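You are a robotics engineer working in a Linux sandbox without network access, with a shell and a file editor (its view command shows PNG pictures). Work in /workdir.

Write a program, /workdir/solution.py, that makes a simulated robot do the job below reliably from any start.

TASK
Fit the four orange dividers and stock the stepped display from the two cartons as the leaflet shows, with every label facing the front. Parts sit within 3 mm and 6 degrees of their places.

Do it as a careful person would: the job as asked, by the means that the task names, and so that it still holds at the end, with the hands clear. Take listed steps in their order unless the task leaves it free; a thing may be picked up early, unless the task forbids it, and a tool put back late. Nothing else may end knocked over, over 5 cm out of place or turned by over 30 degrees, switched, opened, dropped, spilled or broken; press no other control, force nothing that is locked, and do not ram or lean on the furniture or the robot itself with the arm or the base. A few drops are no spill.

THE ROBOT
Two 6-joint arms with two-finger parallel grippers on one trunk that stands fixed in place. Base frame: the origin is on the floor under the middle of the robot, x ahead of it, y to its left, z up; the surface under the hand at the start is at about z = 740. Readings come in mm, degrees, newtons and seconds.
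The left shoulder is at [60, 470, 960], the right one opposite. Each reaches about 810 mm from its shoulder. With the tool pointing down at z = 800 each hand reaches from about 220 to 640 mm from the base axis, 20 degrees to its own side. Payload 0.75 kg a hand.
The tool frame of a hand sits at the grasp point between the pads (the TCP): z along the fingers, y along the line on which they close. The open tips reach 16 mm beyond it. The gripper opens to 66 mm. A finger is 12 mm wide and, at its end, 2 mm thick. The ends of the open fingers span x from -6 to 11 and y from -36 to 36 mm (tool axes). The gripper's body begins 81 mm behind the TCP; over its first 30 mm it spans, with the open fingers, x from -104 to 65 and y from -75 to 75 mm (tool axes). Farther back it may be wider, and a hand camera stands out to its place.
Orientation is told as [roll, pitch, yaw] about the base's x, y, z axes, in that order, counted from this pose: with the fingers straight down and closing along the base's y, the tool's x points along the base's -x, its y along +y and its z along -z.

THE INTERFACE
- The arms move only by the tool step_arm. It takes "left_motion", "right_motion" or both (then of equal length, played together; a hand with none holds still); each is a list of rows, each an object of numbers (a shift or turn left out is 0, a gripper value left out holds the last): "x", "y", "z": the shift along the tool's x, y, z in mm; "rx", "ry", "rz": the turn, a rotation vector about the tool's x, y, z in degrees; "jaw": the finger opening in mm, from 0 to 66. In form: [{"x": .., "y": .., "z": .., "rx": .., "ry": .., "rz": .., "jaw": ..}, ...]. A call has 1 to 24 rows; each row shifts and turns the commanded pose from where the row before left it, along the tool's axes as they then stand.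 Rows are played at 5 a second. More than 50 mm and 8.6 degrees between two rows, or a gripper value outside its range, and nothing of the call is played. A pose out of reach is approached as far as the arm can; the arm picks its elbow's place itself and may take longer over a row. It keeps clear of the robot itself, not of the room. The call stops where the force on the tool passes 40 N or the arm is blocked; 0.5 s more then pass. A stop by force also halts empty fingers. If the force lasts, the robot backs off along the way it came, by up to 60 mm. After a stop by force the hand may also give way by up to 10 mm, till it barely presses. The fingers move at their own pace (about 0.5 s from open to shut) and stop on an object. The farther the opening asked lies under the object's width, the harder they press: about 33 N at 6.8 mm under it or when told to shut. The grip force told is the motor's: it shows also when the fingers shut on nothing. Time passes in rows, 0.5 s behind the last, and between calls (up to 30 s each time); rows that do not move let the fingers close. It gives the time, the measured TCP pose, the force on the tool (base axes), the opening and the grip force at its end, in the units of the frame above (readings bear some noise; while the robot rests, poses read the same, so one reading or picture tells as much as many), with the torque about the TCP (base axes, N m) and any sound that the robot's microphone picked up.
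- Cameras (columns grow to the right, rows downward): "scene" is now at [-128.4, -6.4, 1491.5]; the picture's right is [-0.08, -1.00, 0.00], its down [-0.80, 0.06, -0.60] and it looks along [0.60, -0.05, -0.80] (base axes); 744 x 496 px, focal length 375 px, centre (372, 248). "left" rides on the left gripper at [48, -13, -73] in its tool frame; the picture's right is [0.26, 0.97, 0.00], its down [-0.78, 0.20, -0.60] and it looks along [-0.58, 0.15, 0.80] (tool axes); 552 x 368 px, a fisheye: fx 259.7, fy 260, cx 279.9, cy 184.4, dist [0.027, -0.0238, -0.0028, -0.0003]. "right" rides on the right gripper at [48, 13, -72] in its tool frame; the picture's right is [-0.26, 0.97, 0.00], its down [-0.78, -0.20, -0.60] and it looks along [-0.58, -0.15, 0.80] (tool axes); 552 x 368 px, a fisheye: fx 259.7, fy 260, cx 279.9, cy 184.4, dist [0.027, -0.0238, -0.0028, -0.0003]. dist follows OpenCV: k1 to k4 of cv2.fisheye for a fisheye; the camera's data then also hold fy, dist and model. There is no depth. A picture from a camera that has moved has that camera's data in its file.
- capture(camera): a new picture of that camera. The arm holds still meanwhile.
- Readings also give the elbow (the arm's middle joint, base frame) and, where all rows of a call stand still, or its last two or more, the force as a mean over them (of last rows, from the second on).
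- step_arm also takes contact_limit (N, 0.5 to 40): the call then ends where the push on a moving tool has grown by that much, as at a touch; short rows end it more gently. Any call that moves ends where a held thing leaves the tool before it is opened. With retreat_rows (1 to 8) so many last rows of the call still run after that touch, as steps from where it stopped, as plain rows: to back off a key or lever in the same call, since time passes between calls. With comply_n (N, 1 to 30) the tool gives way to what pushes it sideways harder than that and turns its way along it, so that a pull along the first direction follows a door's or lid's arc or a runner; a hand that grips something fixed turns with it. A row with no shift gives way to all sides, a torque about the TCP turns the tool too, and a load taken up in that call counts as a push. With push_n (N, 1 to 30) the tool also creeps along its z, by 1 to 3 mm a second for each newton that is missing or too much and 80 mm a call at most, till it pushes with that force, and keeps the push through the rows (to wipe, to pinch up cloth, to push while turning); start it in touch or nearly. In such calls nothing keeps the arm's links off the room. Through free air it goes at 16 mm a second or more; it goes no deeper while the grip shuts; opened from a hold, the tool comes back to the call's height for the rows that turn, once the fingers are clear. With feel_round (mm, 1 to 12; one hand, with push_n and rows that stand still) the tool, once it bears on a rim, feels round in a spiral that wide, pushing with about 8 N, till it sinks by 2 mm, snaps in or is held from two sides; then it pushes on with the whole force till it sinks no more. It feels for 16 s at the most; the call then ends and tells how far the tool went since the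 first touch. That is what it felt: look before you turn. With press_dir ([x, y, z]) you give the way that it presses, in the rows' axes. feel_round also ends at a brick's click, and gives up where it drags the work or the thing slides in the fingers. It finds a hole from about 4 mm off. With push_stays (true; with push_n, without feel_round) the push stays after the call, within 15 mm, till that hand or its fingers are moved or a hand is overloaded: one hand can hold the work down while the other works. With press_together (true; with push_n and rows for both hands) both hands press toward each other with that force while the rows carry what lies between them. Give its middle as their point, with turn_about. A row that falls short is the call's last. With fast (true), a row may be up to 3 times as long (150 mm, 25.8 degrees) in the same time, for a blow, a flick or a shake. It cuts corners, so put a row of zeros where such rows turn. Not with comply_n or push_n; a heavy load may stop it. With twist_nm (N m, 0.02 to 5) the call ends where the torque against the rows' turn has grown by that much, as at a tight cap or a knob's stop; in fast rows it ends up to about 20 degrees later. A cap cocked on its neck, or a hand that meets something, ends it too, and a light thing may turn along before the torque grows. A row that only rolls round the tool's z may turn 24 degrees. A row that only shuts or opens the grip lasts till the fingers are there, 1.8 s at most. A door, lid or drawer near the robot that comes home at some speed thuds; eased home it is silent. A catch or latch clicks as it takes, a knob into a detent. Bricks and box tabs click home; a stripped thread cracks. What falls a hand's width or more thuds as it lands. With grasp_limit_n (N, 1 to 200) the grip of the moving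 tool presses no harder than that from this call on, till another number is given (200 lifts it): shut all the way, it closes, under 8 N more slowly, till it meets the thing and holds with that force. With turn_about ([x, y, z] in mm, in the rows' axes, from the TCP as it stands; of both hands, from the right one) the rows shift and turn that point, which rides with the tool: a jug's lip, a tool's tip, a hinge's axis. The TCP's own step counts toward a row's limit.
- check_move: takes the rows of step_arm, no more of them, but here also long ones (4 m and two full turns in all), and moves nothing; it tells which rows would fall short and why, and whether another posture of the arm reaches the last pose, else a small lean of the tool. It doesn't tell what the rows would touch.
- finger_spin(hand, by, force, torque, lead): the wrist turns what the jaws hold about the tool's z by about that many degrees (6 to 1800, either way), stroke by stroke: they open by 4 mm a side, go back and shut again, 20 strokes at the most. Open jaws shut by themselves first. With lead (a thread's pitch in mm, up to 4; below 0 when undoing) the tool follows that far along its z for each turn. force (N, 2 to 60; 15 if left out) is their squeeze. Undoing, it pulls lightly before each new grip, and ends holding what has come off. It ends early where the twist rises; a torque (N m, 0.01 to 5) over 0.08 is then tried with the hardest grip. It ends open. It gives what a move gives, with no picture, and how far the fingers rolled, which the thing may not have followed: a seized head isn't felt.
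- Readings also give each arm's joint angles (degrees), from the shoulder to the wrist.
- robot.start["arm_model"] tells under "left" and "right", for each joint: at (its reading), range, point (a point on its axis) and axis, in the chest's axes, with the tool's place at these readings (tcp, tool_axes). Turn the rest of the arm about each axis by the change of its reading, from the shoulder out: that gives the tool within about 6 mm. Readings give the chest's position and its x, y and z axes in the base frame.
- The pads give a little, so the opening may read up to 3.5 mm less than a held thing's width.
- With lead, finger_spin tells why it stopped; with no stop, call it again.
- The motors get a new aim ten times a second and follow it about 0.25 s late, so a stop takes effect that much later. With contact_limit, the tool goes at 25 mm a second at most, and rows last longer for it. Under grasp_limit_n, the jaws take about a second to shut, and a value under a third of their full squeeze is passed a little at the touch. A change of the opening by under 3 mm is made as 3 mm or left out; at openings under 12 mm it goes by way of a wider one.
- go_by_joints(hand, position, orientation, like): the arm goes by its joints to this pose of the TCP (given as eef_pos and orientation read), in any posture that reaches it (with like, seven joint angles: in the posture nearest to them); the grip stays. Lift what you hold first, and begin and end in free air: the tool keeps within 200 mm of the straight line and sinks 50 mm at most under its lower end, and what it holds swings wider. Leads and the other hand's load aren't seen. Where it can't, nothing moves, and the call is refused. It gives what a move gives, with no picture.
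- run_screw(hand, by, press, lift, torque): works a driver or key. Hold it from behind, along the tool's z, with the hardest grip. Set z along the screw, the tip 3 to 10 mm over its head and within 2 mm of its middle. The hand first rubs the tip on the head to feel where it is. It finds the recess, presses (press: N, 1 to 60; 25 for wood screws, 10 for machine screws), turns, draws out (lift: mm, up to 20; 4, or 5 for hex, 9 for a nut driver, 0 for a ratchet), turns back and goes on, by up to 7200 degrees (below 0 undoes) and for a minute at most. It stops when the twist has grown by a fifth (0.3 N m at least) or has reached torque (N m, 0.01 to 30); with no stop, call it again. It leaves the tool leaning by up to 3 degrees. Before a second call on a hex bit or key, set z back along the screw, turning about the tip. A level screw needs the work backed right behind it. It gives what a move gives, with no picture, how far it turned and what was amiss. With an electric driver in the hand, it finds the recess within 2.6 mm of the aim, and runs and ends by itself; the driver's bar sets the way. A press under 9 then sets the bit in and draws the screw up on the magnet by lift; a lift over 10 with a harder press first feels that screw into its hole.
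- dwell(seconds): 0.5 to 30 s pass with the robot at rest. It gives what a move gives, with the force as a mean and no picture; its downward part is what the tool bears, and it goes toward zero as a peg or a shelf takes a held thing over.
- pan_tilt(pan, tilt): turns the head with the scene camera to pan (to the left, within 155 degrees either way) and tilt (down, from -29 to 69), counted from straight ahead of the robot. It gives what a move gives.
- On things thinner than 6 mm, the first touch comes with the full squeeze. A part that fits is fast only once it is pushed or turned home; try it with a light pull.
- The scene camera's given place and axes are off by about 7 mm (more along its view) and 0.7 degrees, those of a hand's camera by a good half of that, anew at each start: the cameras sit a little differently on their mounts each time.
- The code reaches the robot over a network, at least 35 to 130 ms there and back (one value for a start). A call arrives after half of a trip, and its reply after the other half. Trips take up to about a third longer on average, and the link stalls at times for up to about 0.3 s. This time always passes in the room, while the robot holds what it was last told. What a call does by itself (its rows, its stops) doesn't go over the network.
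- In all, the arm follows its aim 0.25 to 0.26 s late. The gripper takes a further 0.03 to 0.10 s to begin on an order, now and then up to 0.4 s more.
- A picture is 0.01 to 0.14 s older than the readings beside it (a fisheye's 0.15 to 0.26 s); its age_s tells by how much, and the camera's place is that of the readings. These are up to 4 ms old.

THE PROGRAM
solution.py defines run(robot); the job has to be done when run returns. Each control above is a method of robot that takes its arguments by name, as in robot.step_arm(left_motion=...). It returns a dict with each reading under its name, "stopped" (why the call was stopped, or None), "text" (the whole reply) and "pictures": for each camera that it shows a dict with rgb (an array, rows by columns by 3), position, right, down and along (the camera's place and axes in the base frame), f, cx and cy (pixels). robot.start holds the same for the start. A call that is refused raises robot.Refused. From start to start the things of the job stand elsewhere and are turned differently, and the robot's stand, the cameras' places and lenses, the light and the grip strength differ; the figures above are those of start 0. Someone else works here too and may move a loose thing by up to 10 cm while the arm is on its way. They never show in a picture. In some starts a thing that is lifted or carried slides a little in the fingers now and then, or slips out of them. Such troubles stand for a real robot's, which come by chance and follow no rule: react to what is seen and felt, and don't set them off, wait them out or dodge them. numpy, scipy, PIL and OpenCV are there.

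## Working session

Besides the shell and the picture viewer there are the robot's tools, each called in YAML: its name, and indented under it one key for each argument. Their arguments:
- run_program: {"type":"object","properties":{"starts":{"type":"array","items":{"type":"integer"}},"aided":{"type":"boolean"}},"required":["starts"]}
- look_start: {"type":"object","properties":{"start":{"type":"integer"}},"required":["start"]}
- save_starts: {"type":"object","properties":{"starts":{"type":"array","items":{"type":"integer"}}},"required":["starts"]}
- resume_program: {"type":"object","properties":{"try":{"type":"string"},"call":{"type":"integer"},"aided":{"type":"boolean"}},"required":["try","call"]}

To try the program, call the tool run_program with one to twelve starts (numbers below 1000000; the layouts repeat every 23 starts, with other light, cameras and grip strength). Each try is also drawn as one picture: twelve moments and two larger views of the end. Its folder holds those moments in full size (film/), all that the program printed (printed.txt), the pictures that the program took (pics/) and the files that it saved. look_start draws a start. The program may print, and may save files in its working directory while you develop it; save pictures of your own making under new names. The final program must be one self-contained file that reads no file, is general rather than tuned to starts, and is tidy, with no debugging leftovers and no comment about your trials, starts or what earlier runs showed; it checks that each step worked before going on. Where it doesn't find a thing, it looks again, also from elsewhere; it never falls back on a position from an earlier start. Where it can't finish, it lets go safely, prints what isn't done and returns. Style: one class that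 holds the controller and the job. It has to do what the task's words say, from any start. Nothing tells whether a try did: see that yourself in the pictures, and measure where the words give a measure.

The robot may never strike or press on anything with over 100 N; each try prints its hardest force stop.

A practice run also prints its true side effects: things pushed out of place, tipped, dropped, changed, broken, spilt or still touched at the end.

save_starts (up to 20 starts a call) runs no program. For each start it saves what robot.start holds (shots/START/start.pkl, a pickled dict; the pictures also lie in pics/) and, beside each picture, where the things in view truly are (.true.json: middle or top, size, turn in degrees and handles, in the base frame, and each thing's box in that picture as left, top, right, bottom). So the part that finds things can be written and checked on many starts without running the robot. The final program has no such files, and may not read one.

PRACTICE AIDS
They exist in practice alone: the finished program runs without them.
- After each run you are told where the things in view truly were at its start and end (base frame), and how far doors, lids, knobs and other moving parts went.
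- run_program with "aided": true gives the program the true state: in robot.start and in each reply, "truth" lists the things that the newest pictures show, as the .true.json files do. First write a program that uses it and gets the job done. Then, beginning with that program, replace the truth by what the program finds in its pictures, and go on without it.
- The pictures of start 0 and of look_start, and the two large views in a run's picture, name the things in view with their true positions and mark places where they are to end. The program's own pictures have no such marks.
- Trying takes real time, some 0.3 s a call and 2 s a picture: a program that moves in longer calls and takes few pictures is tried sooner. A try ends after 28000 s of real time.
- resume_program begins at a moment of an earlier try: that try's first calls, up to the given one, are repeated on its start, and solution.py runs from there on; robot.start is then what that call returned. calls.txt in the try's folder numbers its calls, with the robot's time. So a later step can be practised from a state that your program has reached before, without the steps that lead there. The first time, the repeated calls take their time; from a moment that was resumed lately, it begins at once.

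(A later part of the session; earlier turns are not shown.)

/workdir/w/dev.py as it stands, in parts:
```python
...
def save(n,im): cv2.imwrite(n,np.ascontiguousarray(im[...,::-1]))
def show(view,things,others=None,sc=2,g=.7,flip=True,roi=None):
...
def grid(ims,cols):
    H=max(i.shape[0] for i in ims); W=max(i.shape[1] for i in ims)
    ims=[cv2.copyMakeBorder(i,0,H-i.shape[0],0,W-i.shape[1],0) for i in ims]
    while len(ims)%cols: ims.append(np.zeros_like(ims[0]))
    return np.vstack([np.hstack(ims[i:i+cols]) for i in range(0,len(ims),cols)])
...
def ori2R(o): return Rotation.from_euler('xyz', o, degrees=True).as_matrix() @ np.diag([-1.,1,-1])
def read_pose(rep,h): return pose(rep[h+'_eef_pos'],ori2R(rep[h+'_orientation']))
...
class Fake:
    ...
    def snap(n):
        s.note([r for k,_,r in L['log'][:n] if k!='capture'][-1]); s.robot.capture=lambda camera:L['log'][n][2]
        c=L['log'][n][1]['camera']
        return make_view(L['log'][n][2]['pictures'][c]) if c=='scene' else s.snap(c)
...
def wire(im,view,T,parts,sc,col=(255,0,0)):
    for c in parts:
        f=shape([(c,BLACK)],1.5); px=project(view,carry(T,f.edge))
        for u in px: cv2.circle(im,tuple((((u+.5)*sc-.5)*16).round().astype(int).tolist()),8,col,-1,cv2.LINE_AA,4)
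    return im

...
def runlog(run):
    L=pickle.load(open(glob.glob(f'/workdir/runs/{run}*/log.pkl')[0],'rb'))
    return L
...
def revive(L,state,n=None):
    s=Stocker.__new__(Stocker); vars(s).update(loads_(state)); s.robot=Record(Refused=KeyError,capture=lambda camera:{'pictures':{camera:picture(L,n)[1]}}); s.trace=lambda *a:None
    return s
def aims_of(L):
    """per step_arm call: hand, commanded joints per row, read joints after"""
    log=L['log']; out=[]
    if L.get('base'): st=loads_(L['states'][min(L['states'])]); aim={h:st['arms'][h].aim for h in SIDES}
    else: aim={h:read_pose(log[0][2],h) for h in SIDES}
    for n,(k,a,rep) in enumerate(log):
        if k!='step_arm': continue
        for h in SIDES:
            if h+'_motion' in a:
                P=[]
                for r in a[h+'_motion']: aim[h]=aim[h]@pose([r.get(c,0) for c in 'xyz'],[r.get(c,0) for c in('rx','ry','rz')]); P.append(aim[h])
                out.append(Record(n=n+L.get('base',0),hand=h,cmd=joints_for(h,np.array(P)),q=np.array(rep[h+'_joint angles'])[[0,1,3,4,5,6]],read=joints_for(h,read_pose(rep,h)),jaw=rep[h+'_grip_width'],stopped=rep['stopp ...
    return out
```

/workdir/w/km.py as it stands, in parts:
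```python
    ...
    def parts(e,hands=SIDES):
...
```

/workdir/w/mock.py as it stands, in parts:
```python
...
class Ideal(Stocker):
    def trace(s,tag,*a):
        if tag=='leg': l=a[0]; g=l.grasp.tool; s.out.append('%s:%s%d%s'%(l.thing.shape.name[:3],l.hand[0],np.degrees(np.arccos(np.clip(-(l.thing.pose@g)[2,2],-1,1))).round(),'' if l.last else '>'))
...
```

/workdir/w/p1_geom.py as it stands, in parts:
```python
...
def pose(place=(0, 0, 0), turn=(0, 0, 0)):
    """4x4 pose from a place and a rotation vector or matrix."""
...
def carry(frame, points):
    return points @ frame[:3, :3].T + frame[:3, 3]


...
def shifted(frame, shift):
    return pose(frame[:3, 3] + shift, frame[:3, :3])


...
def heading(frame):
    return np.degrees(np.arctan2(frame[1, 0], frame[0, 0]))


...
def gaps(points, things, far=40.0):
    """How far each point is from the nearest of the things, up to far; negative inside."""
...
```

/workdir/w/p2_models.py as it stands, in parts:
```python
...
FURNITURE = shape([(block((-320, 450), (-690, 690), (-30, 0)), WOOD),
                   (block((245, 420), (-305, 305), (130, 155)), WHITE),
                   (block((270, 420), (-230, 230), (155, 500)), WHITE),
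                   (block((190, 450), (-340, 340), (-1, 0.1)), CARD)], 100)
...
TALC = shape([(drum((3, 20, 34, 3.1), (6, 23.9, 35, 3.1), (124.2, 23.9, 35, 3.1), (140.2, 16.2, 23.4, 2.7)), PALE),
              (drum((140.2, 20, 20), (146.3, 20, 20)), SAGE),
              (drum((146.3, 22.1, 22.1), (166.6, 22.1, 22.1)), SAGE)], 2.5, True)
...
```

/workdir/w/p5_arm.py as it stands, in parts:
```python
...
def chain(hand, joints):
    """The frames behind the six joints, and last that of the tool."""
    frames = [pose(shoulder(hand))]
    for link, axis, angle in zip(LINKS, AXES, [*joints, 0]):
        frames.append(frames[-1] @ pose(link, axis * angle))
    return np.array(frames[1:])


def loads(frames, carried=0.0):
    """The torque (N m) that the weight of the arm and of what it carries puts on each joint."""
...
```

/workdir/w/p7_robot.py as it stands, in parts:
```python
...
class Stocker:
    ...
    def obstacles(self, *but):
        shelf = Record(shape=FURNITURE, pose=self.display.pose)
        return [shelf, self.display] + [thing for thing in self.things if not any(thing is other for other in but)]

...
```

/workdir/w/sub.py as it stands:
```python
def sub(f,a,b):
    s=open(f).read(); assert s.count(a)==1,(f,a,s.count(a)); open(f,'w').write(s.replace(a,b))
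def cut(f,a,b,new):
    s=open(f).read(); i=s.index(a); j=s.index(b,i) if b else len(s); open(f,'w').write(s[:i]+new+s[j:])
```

```bash
cd /workdir/w; export OMP_NUM_THREADS=1; cat > t.py <<'E'
from dev import *
L=runlog('030_start469'); A=aims_of(L)
for a in A:
    if any(lo<=a.n<=hi for lo,hi in((196,201),(397,402),(429,434),(485,489),(570,574),(614,618))):
        c=[chain(a.hand,q)[-1][:3,3] for q in (a.cmd[0],a.cmd[-1])]
        print(a.n,a.hand[0],len(a.cmd),'cmd',a.cmd[0][:3].round(1),a.cmd[-1][:3].round(1),c[0].round(),c[1].round(),'read',a.read[:3].round(1),chain(a.hand,a.read)[-1][:3,3].round(),a.jaw,a.force,a.stopped and a.stopped[:50], L['log'][a.n][2][a.hand+'_finger_force'])
E
python3 t.py; grep -c "left the tool" ../runs/0{22,23,25,28,30}*/trace.txt | grep -v ":0"
```

```text
196 r 7 cmd [ 9.7 35.1 80.4] [ 9.7 35.1 80.4] [ 597. -462.  864.] [ 597. -462.  864.] read [ 9.8 35.1 80.2] [ 596. -458.  863.] 47.6 [-2.8  0.   2. ] None 17.8
198 r 6 cmd [ 9.7 33.2 79.7] [ 9.7 30.  76.8] [ 601. -460.  884.] [ 598. -460.  926.] read [ 9.8 31.4 78. ] [ 594. -458.  906.] 47.6 [ 1.5 -1.1 -4.5] None 17.4
199 r 7 cmd [ 9.7 29.2 75.7] [ 9.7 25.8 54.6] [ 598. -461.  939.] [ 588. -462. 1076.] read [ 9.4 26.9 55.7] [ 589. -462. 1059.] 47.6 [-1.  -0.6 -3.5] None 17.7
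200 r 24 cmd [ 9.7 27.  55.2] [63.8 37.7 67.5] [ 591. -461. 1062.] [294.  71. 896.] read [63.7 37.4 67.8] [296.  70. 897.] 0.0 [0.7 0.8 1.1] stopped in row 24 (right hand): the held thing lef 9.4
201 r 8 cmd [63.8 37.7 67.5] [63.8 37.7 67.5] [294.  71. 896.] [294.  71. 896.] read [63.7 37.5 67.8] [295.  70. 897.] 0.0 [ 0.5  1.6 -0.3] None 8.7
397 l 7 cmd [-2.9 48.7 50.7] [-3.1 54.9 41.7] [764. 427. 926.] [781. 425. 911.] read [-2.8 55.2 41.7] [780. 426. 907.] 66.1 [-12.3   1.5  -0.7] None 0.0
398 l 7 cmd [-3.1 54.9 41.7] [-3.1 54.9 41.7] [781. 425. 911.] [781. 425. 911.] read [-2.8 55.2 41.7] [780. 426. 907.] 42.3 [-2.8  0.1  1. ] None 19.8
400 l 6 cmd [-3.2 52.5 41.4] [-3.2 50.3 37.6] [783. 425. 943.] [778. 426. 985.] read [-2.9 52.5 38.2] [778. 427. 954.] 43.0 [ 1.7  0.4 -2.6] None 0.0
401 l 8 cmd [-3.2 48.7 37.9] [-3.2 34.7 37.7] [ 775.  426. 1001.] [ 716.  431. 1133.] read [-2.9 52.2 36.9] [779. 427. 965.] 0.0 [2.4 0.  1.6] stopped in row 1 (left hand): the held thing left  14.0
402 l 8 cmd [-3.2 34.7 37.7] [-3.2 34.7 37.7] [ 716.  431. 1133.] [ 716.  431. 1133.] read [-2.9 52.2 37. ] [779. 427. 964.] 0.0 [2.4 0.3 0.7] None 13.7
429 l 7 cmd [-3.8 27.7 56.7] [-3.7 31.9 52.3] [ 699.  434. 1093.] [ 716.  433. 1080.] read [-3.5 54.  43.7] [776. 427. 908.] 66.1 [-11.8   0.5   0.4] None 0.1
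430 l 7 cmd [-3.7 31.9 52.3] [-3.7 31.9 52.3] [ 716.  433. 1080.] [ 716.  433. 1080.] read [-3.5 54.  43.8] [777. 426. 908.] 42.3 [-2.2  0.4  1.6] None 20.0
432 l 6 cmd [-3.8 31.7 49. ] [-3.9 34.4 34.8] [ 717.  432. 1105.] [ 714.  432. 1154.] read [-3.5 53.3 37.2] [777. 426. 947.] 42.3 [ 1.2  0.  -5.5] None 20.2
433 l 10 cmd [-4.  34.1 35. ] [-5.2 30.4 11.3] [ 709.  431. 1153.] [ 612.  430. 1282.] read [-3.9 26.9 56.3] [ 687.  429. 1095.] 42.3 [10.6 -0.9 -0.7] None 20.1
434 l 14 cmd [-6.3 30.6 11.3] [-37.3  36.6  11.3] [ 614.  417. 1281.] [ 536.  108. 1232.] read [-32.7  38.9  37.9] [ 614.   95. 1084.] 42.3 [-10.    6.3  -7. ] None 20.7
485 l 7 cmd [-0.2 29.3 67. ] [-1.6 33.1 62.1] [ 699.  353. 1080.] [ 716.  341. 1073.] read [-1.8 58.8 46.5] [774. 334. 901.] 53.9 [-10.4   0.3   1.9] None 0.1
486 l 7 cmd [-1.6 33.1 62.1] [-1.6 33.1 62.1] [ 716.  341. 1073.] [ 716.  341. 1073.] read [-1.8 59.1 46. ] [775. 333. 901.] 40.9 [-6.6 -0.5  2.3] None 20.3
488 l 6 cmd [-1.8 32.3 58.7] [-1.9 31.9 51.4] [ 717.  339. 1105.] [ 714.  338. 1147.] read [-1.9 55.6 43.4] [776. 332. 953.] 0.0 [0.5 0.2 0.9] stopped in row 6 (left hand): the held thing left  15.6
489 l 8 cmd [-1.9 31.9 51.4] [-1.9 31.9 51.4] [ 714.  338. 1147.] [ 714.  338. 1147.] read [-1.9 55.6 43.4] [776. 332. 953.] 0.0 [1.  0.7 0.1] None 15.3
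570 l 8 cmd [ 2.  37.5 49.9] [ 1.8 37.7 53.3] [ 720.  347. 1123.] [ 719.  345. 1098.] read [ 0.9 69.6 29.2] [777. 332. 898.] 53.9 [-10.8   0.3   1.3] None 0.1
571 l 7 cmd [ 1.8 37.7 53.3] [ 1.8 37.7 53.3] [ 719.  345. 1098.] [ 719.  345. 1098.] read [ 0.9 69.6 29. ] [778. 332. 898.] 40.9 [-1.5 -0.1  1.7] None 19.7
573 l 6 cmd [ 1.7 37.  49.8] [ 1.6 36.5 42.3] [ 719.  344. 1127.] [ 712.  342. 1171.] read [ 0.9 68.7 28.6] [774. 333. 903.] 40.9 [ 19.9   0.  -12.6] None 19.5
574 l 7 cmd [ 2.2 36.4 48.4] [ 4.6 33.2 50.1] [ 712.  348. 1132.] [ 698.  369. 1153.] read [ 3.1 64.  38.2] [760. 354. 900.] 40.9 [34.3  1.  -9.6] None 19.7
614 l 7 cmd [-1.5 30.1 11.3] [-3.5 31.6 11.3] [ 596.  331. 1344.] [ 608.  316. 1335.] read [-0.1 66.3 31.7] [776. 333. 901.] 53.9 [-9.9 -0.1  1.4] None 0.0
615 l 7 cmd [-3.5 31.6 11.3] [-3.5 31.6 11.3] [ 608.  316. 1335.] [ 608.  316. 1335.] read [-0.1 67.1 29.9] [777. 333. 901.] 41.3 [-11.5  -0.1   1.6] None 19.4
617 l 6 cmd [-3.7 29.8 11.3] [-4.1 26.6 11.3] [ 596.  315. 1353.] [ 571.  315. 1376.] read [-0.  66.  30.7] [772. 334. 902.] 41.3 [ 26.4   0.4 -12.7] None 19.6
618 l 6 cmd [-2.9 29.  11.3] [-0.1 26.9 11.3] [ 588.  322. 1352.] [ 571.  341. 1367.] read [ 2.  62.6 37.1] [762. 354. 902.] 41.3 [32.2 -0.2 -8.1] None 19.5
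../runs/022_start28/trace.txt:2
../runs/022_start37/trace.txt:2
../runs/023_start29/trace.txt:1
../runs/025_start118/trace.txt:1
../runs/025_start124/trace.txt:3
../runs/028_start236/trace.txt:1
../runs/028_start237/trace.txt:2
../runs/028_start243/trace.txt:1
../runs/028_start248/trace.txt:4
../runs/030_start469/trace.txt:3
```

View /workdir/runs/030_start469/film.png

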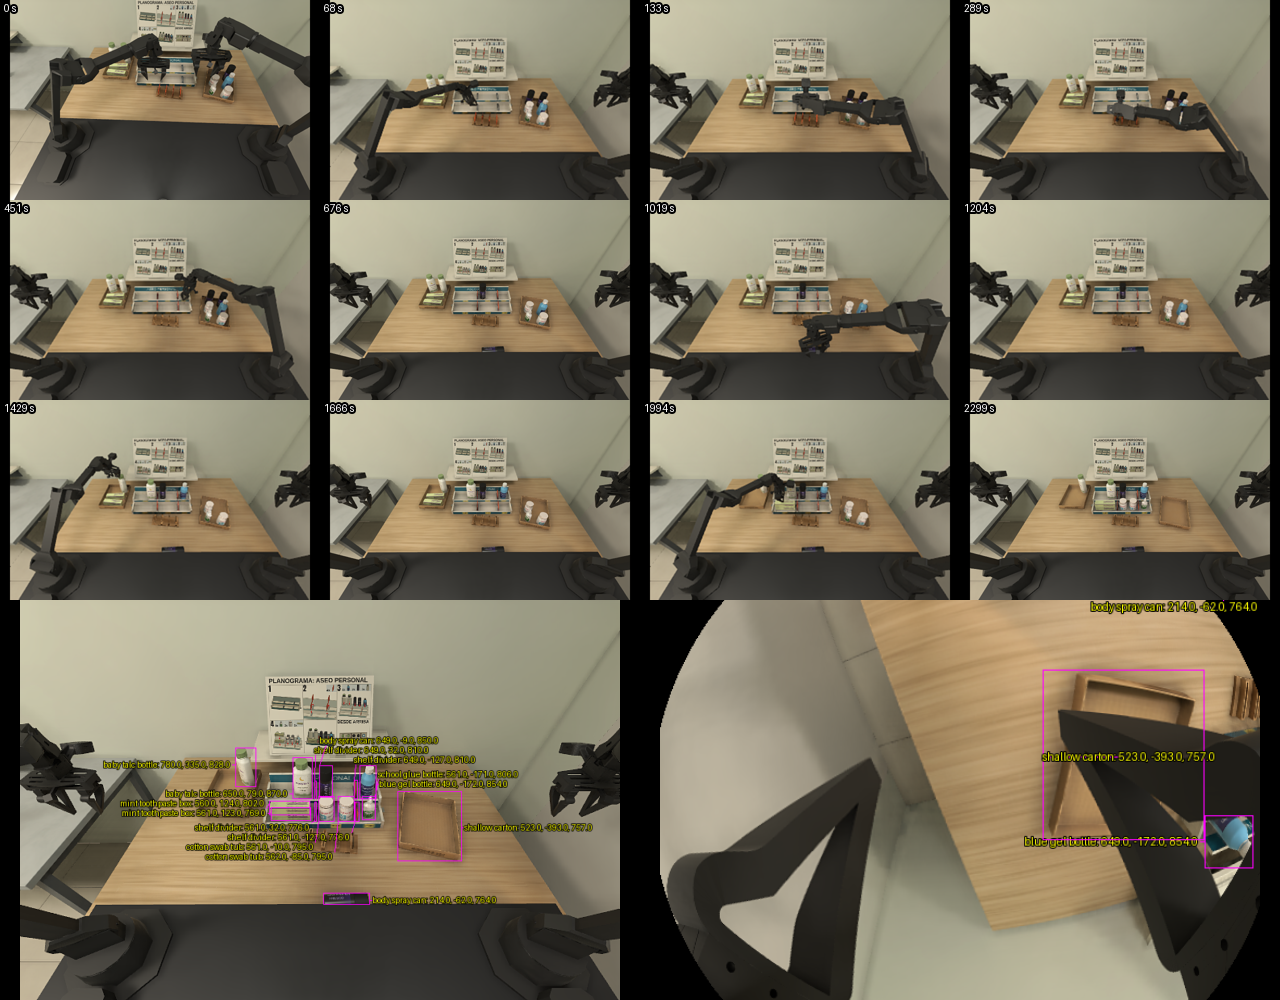

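```bash
cd /workdir/w; export OMP_NUM_THREADS=1; cat > t.py <<'E'
from dev import *
L=runlog('030_start469'); ims=[]
for lk in L['looks']:
    if lk['n'] in (480,563,567,580):
        s=revive(L,lk['state'],lk['n']); v=s.snap(lk['hand']); t=s.things[lk['index']]; t.pose=lk['after']
        sh=s.obstacles()[0]
        print(lk['n'],t.pose[:3,3].round(1),heading(t.pose),s.display.pose[:3,3].round(1),[round(gaps(carry(shifted(t.pose,Z*h),TALC.edge),[sh])[TALC.edge[:,2]>20].min(),1) for h in (0,5,10,20,40,80)])
        im=show(v,[],sc=1.2,flip=False); im=wire(np.ascontiguousarray(im),v,sh.pose,[FURNITURE.parts[1][0]],1.2)
        ims.append(im[::-1,::-1])
save('a.png',grid(ims,2))
E
python3 t.py; grep -n "leg talc\|left the tool" ../runs/025_start124/trace.txt ../runs/020_start32/trace.txt | cut -c1-200
```

```text
480 [781.1 344.7 741.5] -51.924133566813936 [517.8   4.7 740.2] [np.float64(2.1), np.float64(0.2), np.float64(0.1), np.float64(0.1), np.float64(0.2), np.float64(0.3)]
563 [782.3 342.8 741.4] -50.35751685736501 [517.8   4.7 740.2] [np.float64(1.3), np.float64(-1.3), np.float64(-2.0), np.float64(-2.0), np.float64(-2.0), np.float64(-1.8)]
567 [782.6 343.1 740.4] -50.69075056270849 [517.8   4.7 740.2] [np.float64(1.7), np.float64(-0.3), np.float64(-1.7), np.float64(-1.7), np.float64(-1.6), np.float64(-1.5)]
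580 [779.8 334.4 770.1] -50.03808708389492 [517.8   4.7 740.2] [np.float64(-2.5), np.float64(-2.8), np.float64(-3.2), np.float64(-3.9), np.float64(-5.3), np.float64(-8.0)]
../runs/025_start124/trace.txt:107:Looking again: the right arm stopped: stopped in row 1 (right hand): the held thing left the tool; the commanded pose is now the measured one.
../runs/025_start124/trace.txt:126:#317 leg talc left pitch 45 az -40 [ -3.25   2.73 161.24] to [653.  85. 785.] True 0.9 t 931
../runs/025_start124/trace.txt:154:Looking again: the right arm stopped: stopped in row 7 (right hand): the held thing left the tool; the commanded pose is now the measured one.
../runs/025_start124/trace.txt:168:#401 leg talc left pitch 60 az 10 [ -5.12  -0.9  164.  ] to [652. 173. 785.] True 5.5 t 1151
../runs/025_start124/trace.txt:179:#425 leg talc left pitch 35 az -30 [ -2.98   1.72 161.91] to [652. 173. 785.] True 0.3 t 1218
../runs/025_start124/trace.txt:207:Looking again: the left arm stopped: stopped in row 6 (left hand): the held thing left the tool; the commanded pose is now the measured one.
../runs/020_start32/trace.txt:105:#282 leg talc left pitch 45 az -40 [ -3.25   2.73 161.24] to [654.  85. 785.] True 0.9 t 717
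../runs/020_start32/trace.txt:147:#356 leg talc left pitch 66 az 10 [ -5.4   -0.95 159.44] to [653. 173. 785.] True 3.4 t 868
```

View /workdir/w/a.png

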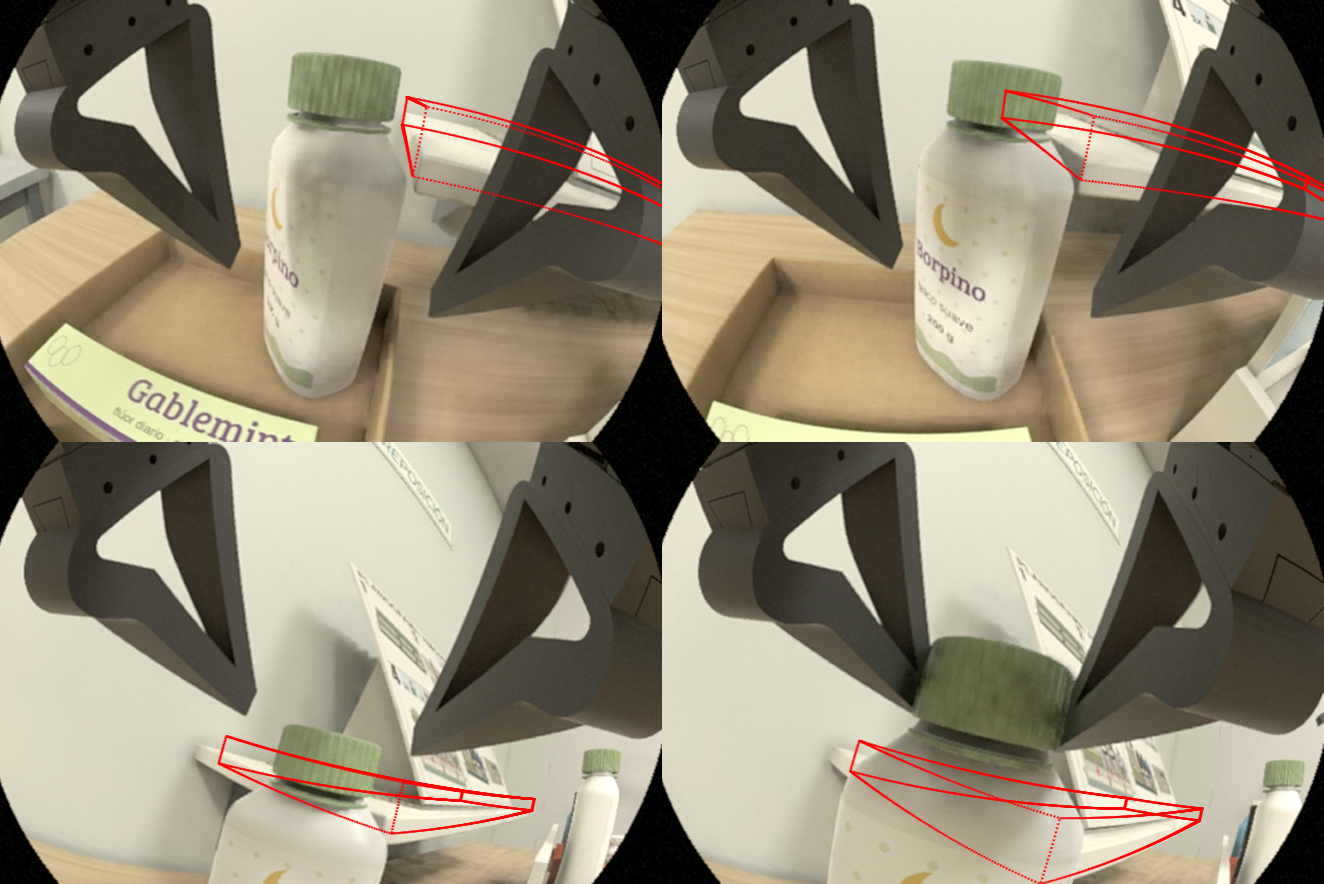

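```bash
cd /workdir/w; export OMP_NUM_THREADS=1; python3 - <<'E'
from sub import *
sub('dev.py',"        if k!='step_arm': continue\n","        if k=='go_by_joints': aim[a['hand']]=pose(a['position'],ori2R(a['orientation']))\n        if k!='step_arm': continue\n")
sub('dev.py',"text=rep['text']))\n","text=rep['text']))\n                if rep['stopped']: aim[h]=read_pose(rep,h)\n")
E
cat > t.py <<'E'
from dev import *
L=runlog('030_start469'); A=aims_of(L)
for a in A:
    if any(lo<=a.n<=hi for lo,hi in((431,433),(486,488),(570,579),(615,619))):
        print(a.n,len(a.cmd),'q2',a.cmd[:7,1].round(1),'q3',a.cmd[:7,2].round(1),'read',a.q[1:3],chain(a.hand,a.read)[-1][:3,3].round(),a.force,'STOP'*bool(a.stopped),round(a.time,1))
# all lifts at long reach
import glob
for r in sorted(glob.glob('../runs/030*'))+sorted(glob.glob('../runs/028*')):
    A=aims_of(runlog(r[8:])); 
    for p,a in zip(A,A[1:]):
        if p.hand==a.hand and p.q[1]>62 and a.cmd[-1,1]<p.q[1]-2.5 and len(a.cmd)<9 and 10<a.jaw<52 and p.jaw<52 and abs(p.cmd[0]-p.cmd[-1]).max()<.01 and len(p.cmd)==7: print(r[8:],a.n,'from',p.q[1:3],'cmd',a.cmd[-1,1:3].round(1),'read',a.q[1:3],'jaw',a.jaw,a.force)
E
python3 t.py
```

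```text
432 6 q2 [51.6 51.2 50.3 50.  49.9 49.8] q3 [42.8 41.9 40.9 39.8 38.5 37.1] read [53.3 37.3] [777. 426. 947.] [ 1.2  0.  -5.5]  1222.5
433 10 q2 [49.1 47.5 44.7 41.3 37.6 33.7 29.8] q3 [37.9 39.1 41.1 43.6 46.3 49.2 52.1] read [27.  56.2] [ 687.  429. 1095.] [10.6 -0.9 -0.7]  1227.0
486 7 q2 [58.4 58.4 58.4 58.4 58.4 58.4 58.4] q3 [45.3 45.3 45.3 45.3 45.3 45.3 45.3] read [59.2 45.9] [775. 333. 901.] [-6.6 -0.5  2.3]  1336.7
488 6 q2 [56.1 55.4 54.7 54.1 53.5 53. ] q3 [44.9 44.6 44.3 43.9 43.4 42.8] read [55.7 43.1] [776. 332. 953.] [0.5 0.2 0.9] STOP 1339.6
570 8 q2 [66.9 65.  63.3 65.6 66.8 68.2 68.2] q3 [28.6 32.4 35.6 34.8 32.4 29.8 29.8] read [69.8 29. ] [777. 332. 898.] [-10.8   0.3   1.3]  1618.6
571 7 q2 [68.2 68.2 68.2 68.2 68.2 68.2 68.2] q3 [29.8 29.8 29.8 29.8 29.8 29.8 29.8] read [69.8 28.7] [778. 332. 898.] [-1.5 -0.1  1.7]  1620.8
573 6 q2 [65.8 64.8 63.9 63.1 62.4 61.8] q3 [30.  30.3 30.7 30.7 30.3 29.5] read [68.7 28.7] [774. 333. 903.] [ 19.9   0.  -12.6]  1622.9
574 7 q2 [64.  63.1 62.3 61.4 60.3 58.9 57.9] q3 [31.1 32.2 33.4 34.6 36.  37.9 39.2] read [64.1 38.1] [760. 354. 900.] [34.3  1.  -9.6]  1634.1
575 16 q2 [56.7 55.7 54.5 52.5 50.7 49.  47.3] q3 [39.9 40.4 41.1 42.2 43.2 44.2 45.1] read [62.8 39.9] [757. 358. 900.] [-8.7 -1.9 -1.1] STOP 1635.2
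576 8 q2 [62.6 62.6 62.6 62.6 62.6 62.6 62.6] q3 [40.2 40.2 40.2 40.2 40.2 40.2 40.2] read [62.9 39.9] [757. 358. 900.] [-3.1  0.2 -1.9]  1637.4
577 5 q2 [58.2 57.5 56.9 56.9 56.9] q3 [41.1 40.3 39.9 39.9 39.9] read [62.3 40.2] [755. 358. 903.] [ 28.    1.4 -13.5]  1639.0
578 4 q2 [57.7 57.  56.4 55.8] q3 [40.7 40.4 39.9 39.3] read [62.2 40.1] [752. 357. 902.] [ 27.    0.  -15.5]  1640.3
579 10 q2 [58.2 58.  57.9 57.7 57.6 57.4 57.3] q3 [40.6 40.2 39.8 39.5 39.1 38.7 38.4] read [62.  38.8] [766. 336. 927.] [ 17.5   1.2 -11.5]  1643.7
615 7 q2 [66.6 66.6 66.6 66.6 66.6 66.6 66.6] q3 [29.1 29.1 29.1 29.1 29.1 29.1 29.1] read [67.2 29.7] [777. 333. 901.] [-11.5  -0.1   1.6]  1750.7
617 6 q2 [64.6 63.6 62.7 61.9 61.2 60.5] q3 [28.2 28.5 28.9 28.9 28.5 27.8] read [66.3 30.1] [772. 334. 902.] [ 26.4   0.4 -12.7]  1752.9
618 6 q2 [62.6 61.7 60.9 60.  58.7 57.5] q3 [30.5 31.5 32.6 33.7 35.3 36.6] read [62.7 36.9] [762. 354. 902.] [32.2 -0.2 -8.1]  1763.4
619 15 q2 [56.2 55.1 53.8 51.9 50.1 48.4 46.7] q3 [37.3 37.8 38.4 39.4 40.2 41.  41.8] read [61.7 38.2] [759. 357. 903.] [-8.8  0.3 -2. ] STOP 1764.5
030_start469 573 from [69.8 28.7] cmd [61.8 29.5] read [68.7 28.7] jaw 40.9 [ 19.9   0.  -12.6]
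030_start469 617 from [67.2 29.7] cmd [60.5 27.8] read [66.3 30.1] jaw 41.3 [ 26.4   0.4 -12.7]
030_start474 351 from [63.4 38.2] cmd [56.4 38.2] read [59.9 36.5] jaw 47.5 [ 3.3 -0.6 -5.1]
030_start477 246 from [63.1 34.7] cmd [60.2 38.1] read [61.2 37.9] jaw 46.4 [1.4 1.5 0.5]
028_start243 271 from [64.4 32.4] cmd [57.6 32.4] read [60.5 31.9] jaw 47.5 [ 1.5 -0.1 -4.5]
028_start248 272 from [63.4 40.2] cmd [57.5 36.9] read [60.5 37.1] jaw 47.5 [ 0.5 -1.6 -4.6]
```

```bash
cd /workdir/w; export OMP_NUM_THREADS=1; cat > t.py <<'E'
from dev import *
import glob
rows=[]
for r in sorted(glob.glob('../runs/030*')+glob.glob('../runs/028*')+glob.glob('../runs/025*')+glob.glob('../runs/023*')+glob.glob('../runs/020*')):
    try: L=runlog(r[8:]); A=aims_of(L)
    except Exception as e: continue
    for p,a in zip(A,A[1:]):
        if p.hand==a.hand and len(a.cmd)<9 and 10<a.jaw<56 and p.jaw<56 and abs(p.cmd[0]-p.cmd[-1]).max()<.01 and len(p.cmd)==7 and a.cmd[-1,1]<p.q[1]-2.5:
            nm={True:'talc'}.get(40<a.jaw<43.2 and chain(p.hand,p.read)[-1][2,3]>880,'other')
            w=2.2 if nm=='talc' else 1.3
            rows.append((loads(chain(p.hand,p.read),w)[1],r[8:],a.n,nm,p.q[1:3],round(a.q[1]-a.cmd[-1,1],1),round(p.q[1]-a.q[1],1),(chain(a.hand,a.read)[-1][2,3]-chain(p.hand,p.read)[-1][2,3]).round(),a.jaw,a.force))
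rows.sort(key=lambda r:-r[0])
for r in rows[:28]+rows[40:200:20]: print('%.2f'%r[0],*r[1:])
print(len(rows))
E
python3 t.py
```

```text
11.31 030_start469 573 talc [69.8 28.7] 6.9 1.1 5.0 40.9 [ 19.9   0.  -12.6]
11.29 030_start469 617 talc [67.2 29.7] 5.8 0.9 1.0 41.3 [ 26.4   0.4 -12.7]
11.14 025_start118 252 talc [56.6 35.1] 3.0 1.1 0.0 42.2 [13.1  8.5 -1.8]
11.12 025_start124 409 talc [60.5 38.4] 2.5 3.5 41.0 41.1 [ 1.9 -0.6 -5. ]
11.09 020_start27 393 talc [57.2 41.5] 3.1 2.3 38.0 40.9 [ 3.2 -1.2 -5. ]
11.07 020_start43 227 talc [55.4 37.6] 2.0 0.6 8.0 42.2 [ 4.2  3.7 -2.2]
11.06 025_start119 262 talc [56.7 42.8] 2.0 2.1 42.0 41.4 [ 5.8 -1.5 -6.6]
11.06 020_start32 365 talc [60.1 43.9] 2.6 3.0 41.0 41.1 [ 1.3  0.2 -6.2]
11.05 030_start464 288 talc [56.6 43. ] 3.4 1.5 40.0 41.3 [ 3.7 -0.9 -6.1]
11.00 023_start25 845 talc [55.  37.5] 5.9 0.8 1.0 41.2 [ 18.6 -11.4  -9.2]
10.98 020_start32 289 talc [55.5 41.1] 2.7 2.6 41.0 42.2 [ 2.1  0.4 -5.3]
10.97 030_start469 400 talc [55.3 41.5] 2.3 2.7 47.0 43.0 [ 1.7  0.4 -2.6]
10.96 025_start124 325 talc [55.2 41.9] 2.3 1.6 40.0 42.4 [ 1.3  1.2 -5.6]
10.91 025_start137 347 talc [57.6 40.6] 3.5 2.2 40.0 41.4 [ 3.7 -0.5 -5. ]
10.90 030_start469 432 talc [54.1 43.6] 3.5 0.8 40.0 42.3 [ 1.2  0.  -5.5]
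10.88 030_start482 342 talc [57.1 41.8] 3.4 1.4 40.0 41.2 [ 3.1 -0.8 -5. ]
10.88 028_start237 314 talc [55.3 41.3] 2.7 1.8 40.0 41.2 [ 3.7 -0.5 -5.3]
10.80 030_start475 424 talc [55.  42.1] 3.3 1.3 39.0 42.4 [ 3.9 -1.8 -4.9]
10.80 030_start474 320 talc [52.3 39.8] 2.3 1.1 1.0 42.2 [10.2 -6.9 -1.1]
10.78 023_start25 781 other [63.9 32.2] 2.6 0.5 0.0 46.1 [8.1 6.6 2.1]
10.77 023_start38 428 talc [54.5 42.9] 2.8 0.7 40.0 42.3 [ 4.1 -0.7 -4.8]
10.74 028_start251 413 talc [55.3 41.3] 2.7 2.6 40.0 42.6 [ 2.6 -0.8 -6.1]
10.72 030_start482 251 talc [52.2 47.4] 2.9 1.3 39.0 42.4 [ 2.9 -0.7 -5.3]
10.72 025_start137 270 talc [52.2 47. ] 3.2 1.1 39.0 42.4 [ 4.1  0.  -5.1]
10.71 023_start38 256 other [62.4 32.1] 1.5 1.1 3.0 47.5 [ 4.8  4.4 -0.3]
10.71 023_start38 289 talc [52.5 47. ] 3.1 1.4 40.0 42.3 [ 5.4  0.4 -4.8]
10.70 030_start475 268 talc [52.4 47.2] 2.9 1.4 39.0 42.4 [ 3.6  1.  -4.9]
10.70 023_start36 268 other [62.  32.5] 1.9 1.7 3.0 46.4 [-2.7 -2.8 -1.6]
10.57 025_start131 376 talc [50.9 45.6] 2.4 0.8 43.0 42.3 [ 1.7  0.  -5. ]
10.28 025_start77777 303 other [64.3 36.7] 3.3 3.9 44.0 47.3 [10.7 -0.6 -3.9]
10.08 028_start235 193 other [56.4 48.9] 2.7 2.6 42.0 47.5 [ 1.5 -0.4 -5.4]
9.83 023_start40 266 other [51.8 49.1] 1.6 2.2 43.0 47.5 [ 1.4  0.5 -4. ]
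9.67 023_start29 368 other [58.8 46. ] 3.0 3.0 44.0 47.7 [-0.7  2.5 -3.8]
9.47 028_start248 351 talc [41.5 63. ] 2.9 1.6 39.0 42.2 [ 1.6  0.3 -6.2]
9.30 020_start43 206 talc [42.6 71.6] 2.7 2.9 40.0 42.2 [-0.7  0.3 -5.8]
9.18 028_start240 348 other [50.  67.7] 1.8 4.2 43.0 47.5 [ 1.6  1.9 -4.5]
557
```

```bash
cd /workdir/w; export OMP_NUM_THREADS=1; cat > t.py <<'E'
from dev import *
import glob
for r in sorted(glob.glob('../runs/030*')+glob.glob('../runs/028*')+glob.glob('../runs/025*')+glob.glob('../runs/023*')+glob.glob('../runs/022*')):
    try: L=runlog(r[8:]); A=aims_of(L)
    except Exception as e: continue
    out=[]
    for a in A:
        if a.q[1]-a.cmd[-1,1]>4.2 and not a.stopped:
            T=chain(a.hand,a.read); out.append('#%d %s t%.1f lag%.1f jaw%.0f %s'%(a.n,a.hand[0],loads(T,2.2*(40<a.jaw<43.2))[1],a.q[1]-a.cmd[-1,1],a.jaw,T[-1][:3,3].round().astype(int)))
    if out: print(r[8:],len(out),*out[:4],sep=' | ')
E
python3 t.py; grep -n -A6 "#8[34][0-9] leg" ../runs/023_start25/trace.txt | cut -c1-170 | head -12; grep -A3 "#24[0-9] leg" ../runs/025_start118/trace.txt | cut -c1-170
```

```text
022_start34 | 1 | #613 r t9.1 lag4.6 jaw66 [509 -36 880]
023_start25 | 7 | #648 r t9.3 lag4.3 jaw66 [383  51 829] | #650 r t9.0 lag4.9 jaw28 [380  44 889] | #658 r t9.1 lag4.3 jaw3 [451  35 837] | #705 l t11.6 lag4.6 jaw43 [702  41 946]
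028_start236 | 1 | #628 l t9.4 lag4.4 jaw66 [565  76 896]
028_start250 | 1 | #672 r t9.3 lag4.3 jaw66 [496  -7 869]
030_start462 | 3 | #206 l t11.6 lag5.6 jaw43 [701  41 957] | #207 l t11.6 lag6.6 jaw43 [702  40 947] | #208 l t11.5 lag5.5 jaw43 [700  43 947]
030_start469 | 10 | #573 l t11.3 lag6.9 jaw41 [774 333 903] | #574 l t11.0 lag6.2 jaw41 [760 354 900] | #577 l t11.0 lag5.4 jaw41 [755 358 903] | #578 l t10.9 lag6.4 jaw41 [752 357 902]
267:#838 leg talc left pitch 53 az -10 [ -4.72   0.83 160.61] to [699. 118. 782.] True 1.1 t 2063
268-   #840 look talc True m 0.55 l 0.01 true-est [-1.9 -0.6  4.6] yaw 0.9 tilt 0 z0 786 OFF [10.1  3.1 -0.3 -1.8]
269-     reach [-0.1  0.1  0.5]
270-   #844 held jaw 41.2 first moved [ 0.  -0.  -0.  -0.2 -0.   0.3] lean 0.3 true-est [-1.1 -1.7  4.6] yaw -0.1 tilt 0 z0 786
271-   #848 held jaw 41.2 m 0.43 l 0.88 moved [ 0.4 -0.1 -0.3  0.1 -3.  -0.2] lean 1.9 true-est [ 0.3 -2.8  4.3] yaw -0.7 tilt 3 z0 792
272-     hop [-4.8 -0.4 -7.4] [ 0.3  0.8 -0.2]
273-     hop [-2.  -0.2  1. ] [0.1 0.3 0.1]
#244 leg talc right pitch 53 az 40 [ -3.67  -3.08 160.61] to [653. -20. 784.] True 1.4 t 717
   #247 look talc True m 0.54 l 0.44 true-est [-3.7 -0.9  2.3] yaw 0.3 tilt 0 z0 786 OFF [ 0.9  1.8  0.  -0.2]
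     reach [ 1.3  1.1 -0.6]
   #251 held jaw 42.2 first moved [ 0.   0.   0.   0.3 -0.  -0.4] lean 0.5 true-est [-3.2 -0.2  2.3] yaw 0.3 tilt 0 z0 786
```

```bash
cd /workdir/w; export OMP_NUM_THREADS=1 OPENBLAS_NUM_THREADS=1; cat neg.py; cat ly.py; cat > t.py <<'E'
from dev import *
import glob
# accepted/rejected looks: match, shift
for r in sorted(glob.glob('../runs/030*')+glob.glob('../runs/028*')):
    for l in open(r+'/trace.txt'):
        if 'look' in l and 'False' in l: print(r[-3:],l.strip()[:70],end=' | ')
E
python3 t.py
```

```text
from ev import *
def neg(k):
    s=Stocker.__new__(Stocker); vars(s).update(loads_(k['state'])); p=dict(k['pic']); p['rgb']=cv2.imdecode(p['rgb'],1)
    s.robot=Record(capture=lambda camera:{'pictures':{camera:p}}); t=s.things[k['index']]; got=Record(); a=dev.locate; out=[]
    def g(view,*x): got.found=a(view,*x); return got.found
    dev.locate=g; P=t.pose; rng=np.random.default_rng(k['n']); known=t.known
    for d in (0,rng.uniform(20,70)):
        an=rng.uniform(0,6.3); t.pose=shifted(P,d*np.array([np.cos(an),np.sin(an),0])); t.known=known; s.look(k['hand'],t,*k['args']); f=got.found
        if d==0: good=f.pose
        out.append((t.shape.name,d,norm((f.pose-good)[:2,3]),f.match,f.label,k['run'][9:],k['n']))
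    dev.locate=a; return out
if __name__=='__main__':
    with mp.Pool(2) as P: R=[r for q in P.map(neg,load('look')[::2],2) for r in q]
    for name in sorted({r[0] for r in R}):
        G=sorted([r[3:5] for r in R if r[0]==name and r[1]==0]); B=sorted([r[3:5] for r in R if r[0]==name and r[2]>4],reverse=True)
        print(name,len(G),'good',' '.join('%.2f/%.2f'%g for g in G[:6]),'| bad',len(B),' '.join('%.2f/%.2f'%g for g in B[:6]),'maxl %.2f'%max(b[1] for b in B))
from mock import *
rng=np.random.default_rng(int(sys.argv[1]))
for form in list(FALLEN)*3:
    n=rng.integers(23); s=ideal(n); k=[i for i,p in enumerate(s.places) if p.shape is form][-1]
    for p in s.places[:k]: s.choose(p); p.thing.pose=s.display.pose@p.pose; p.thing.home=True
    p=s.places[k]; s.choose(p); t=p.thing; t.shape=FALLEN[form]; [vars(o).update(troubles=5) for o in s.places[k+1:]]; x0=t.pose[:3,3].copy()
    for _ in range(2000):
        t.pose=stood(t.shape,np.array([[*(x0[:2]+rng.uniform(-100,100,2)),rng.uniform(-180,180)]]),[s.display]+[o for o in s.things if o.shape is CARTON])[0]
        g=gaps(carry(t.pose,t.shape.edge[t.shape.edge[:,2]>6]),s.obstacles(t)[1:]).min()
        if g>0 and 743<t.pose[2,3]<745: break
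    print(form.name,t.pose[:3,3].round(),round(heading(t.pose)),'gap %.0f'%g,end=' ')
    s.recheck=lambda:None; p.troubles=4
    try: play(s,n)
    except Exception as e: import traceback; traceback.print_exc()
230 #134 look divider False m 0.20 l 0.00 | 230 #137 look divider False m 0.22 l 0.00 | 230 #140 look divider False m 0.33 l 0.00 | 230 #161 look divider False m 0.14 l 0.00 | 230 #183 look divider False m 0.17 l 0.00 | 230 #205 look divider False m 0.14 l 0.00 | 230 #227 look divider False m 0.17 l 0.00 | 238 #212 look divider False m 0.33 l 0.00 | 238 #215 look divider False m 0.42 l 0.00 | 238 #217 look divider False m 0.33 l 0.00 | 238 #237 look divider False m 0.29 l 0.00 | 238 #242 look divider False m 0.39 l 0.00 | 238 #245 look divider False m 0.30 l 0.00 | 238 #265 look divider False m 0.26 l 0.00 | 238 #270 look divider False m 0.32 l 0.00 | 238 #272 look divider False m 0.34 l 0.00 | 238 #292 look divider False m 0.31 l 0.00 | 238 #297 look divider False m 0.31 l 0.00 | 238 #301 look divider False m 0.30 l 0.00 | 238 #321 look divider False m 0.26 l 0.00 | 238 #326 look divider False m 0.38 l 0.00 | 238 #329 look divider False m 0.32 l 0.00 | 238 #430 look can False m 0.38 l 0.62  OFF [ 4.3  4.5  0.1 -6. ] | 238 #452 look can False m 0.35 l 0.63  OFF [ 5.9  2.5  0.3 -2.6] | 238 #474 look can False m 0.42 l 0.57  OFF [ 6.1  2.5  0.3 -2.1] | 238 #514 look can False m 0.38 l 0.61  OFF [ 1.4 -3.2  0.2  2.3] | 238 #536 look can False m 0.41 l 0.57  OFF [ 1.3 -3.6  0.2  1.9] | 248 #648 look tub False m 0.19 l 0.06 | 248 #652 look tub False m 0.28 l 0.00 | 248 #657 look tub False m 0.21 l 0.00 | 248 #677 look tub False m 0.26 l 0.00 | 248 #681 look tub False m 0.21 l 0.08 | 248 #686 look tub False m 0.11 l 0.35 | 248 #706 look tub False m 0.17 l 0.10 | 248 #710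 look tub False m 0.22 l 0.11 | 248 #715 look tub False m 0.18 l 0.42 | 248 #735 look tub False m 0.26 l 0.03 | 248 #739 look tub False m 0.20 l 0.12 | 248 #744 look tub False m 0.17 l 0.39 | 248 #764 look glue False m 0.14 l 0.03 | 248 #768 look glue False m 0.31 l 0.03 | 248 #771 look glue False m 0.16 l 0.52 | 248 #791 look glue False m 0.18 l 0.14 | 248 #795 look glue False m 0.27 l 0.12 | 248 #799 look glue False m 0.19 l 0.07 | 248 #819 look glue False m 0.23 l 0.20 | 248 #823 look glue False m 0.29 l 0.07 | 248 #827 look glue False m 0.19 l 0.49 | 248 #848 look glue False m 0.25 l 0.54 | 248 #851 look glue False m 0.20 l 0.54 | 248 #856 look glue False m 0.21 l 0.09 | 248 #877 look glue False m 0.25 l 0.56 | 248 #880 look glue False m 0.23 l 0.59 | 248 #885 look glue False m 0.30 l 0.21 | 462 #642 look divider False m 0.41 l 0.00  OFF [0.1 0.3 0.1 0.1] | 469 #76 look divider False m 0.33 l 0.00 | 469 #264 look can False m 0.35 l 0.00 | 469 #266 look can False m 0.37 l 0.00 | 469 #288 look can False m 0.37 l 0.00 | 469 #290 look can False m 0.35 l 0.00 | 469 #296 look can False m 0.33 l 0.00 | 469 #315 look can False m 0.35 l 0.00 | 469 #317 look can False m 0.37 l 0.00 | 469 #339 look can False m 0.33 l 0.00 | 469 #341 look can False m 0.36 l 0.00 | 469 #346 look can False m 0.35 l 0.00 | 469 #366 look can False m 0.35 l 0.00 | 469 #368 look can False m 0.36 l 0.00 | 469 #517 look talc False m 0.41 l 0.23 | 469 #542 look talc False m 0.40 l 0.05 | 479 #208 look can False m 0.42 l 0.42 | 
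```

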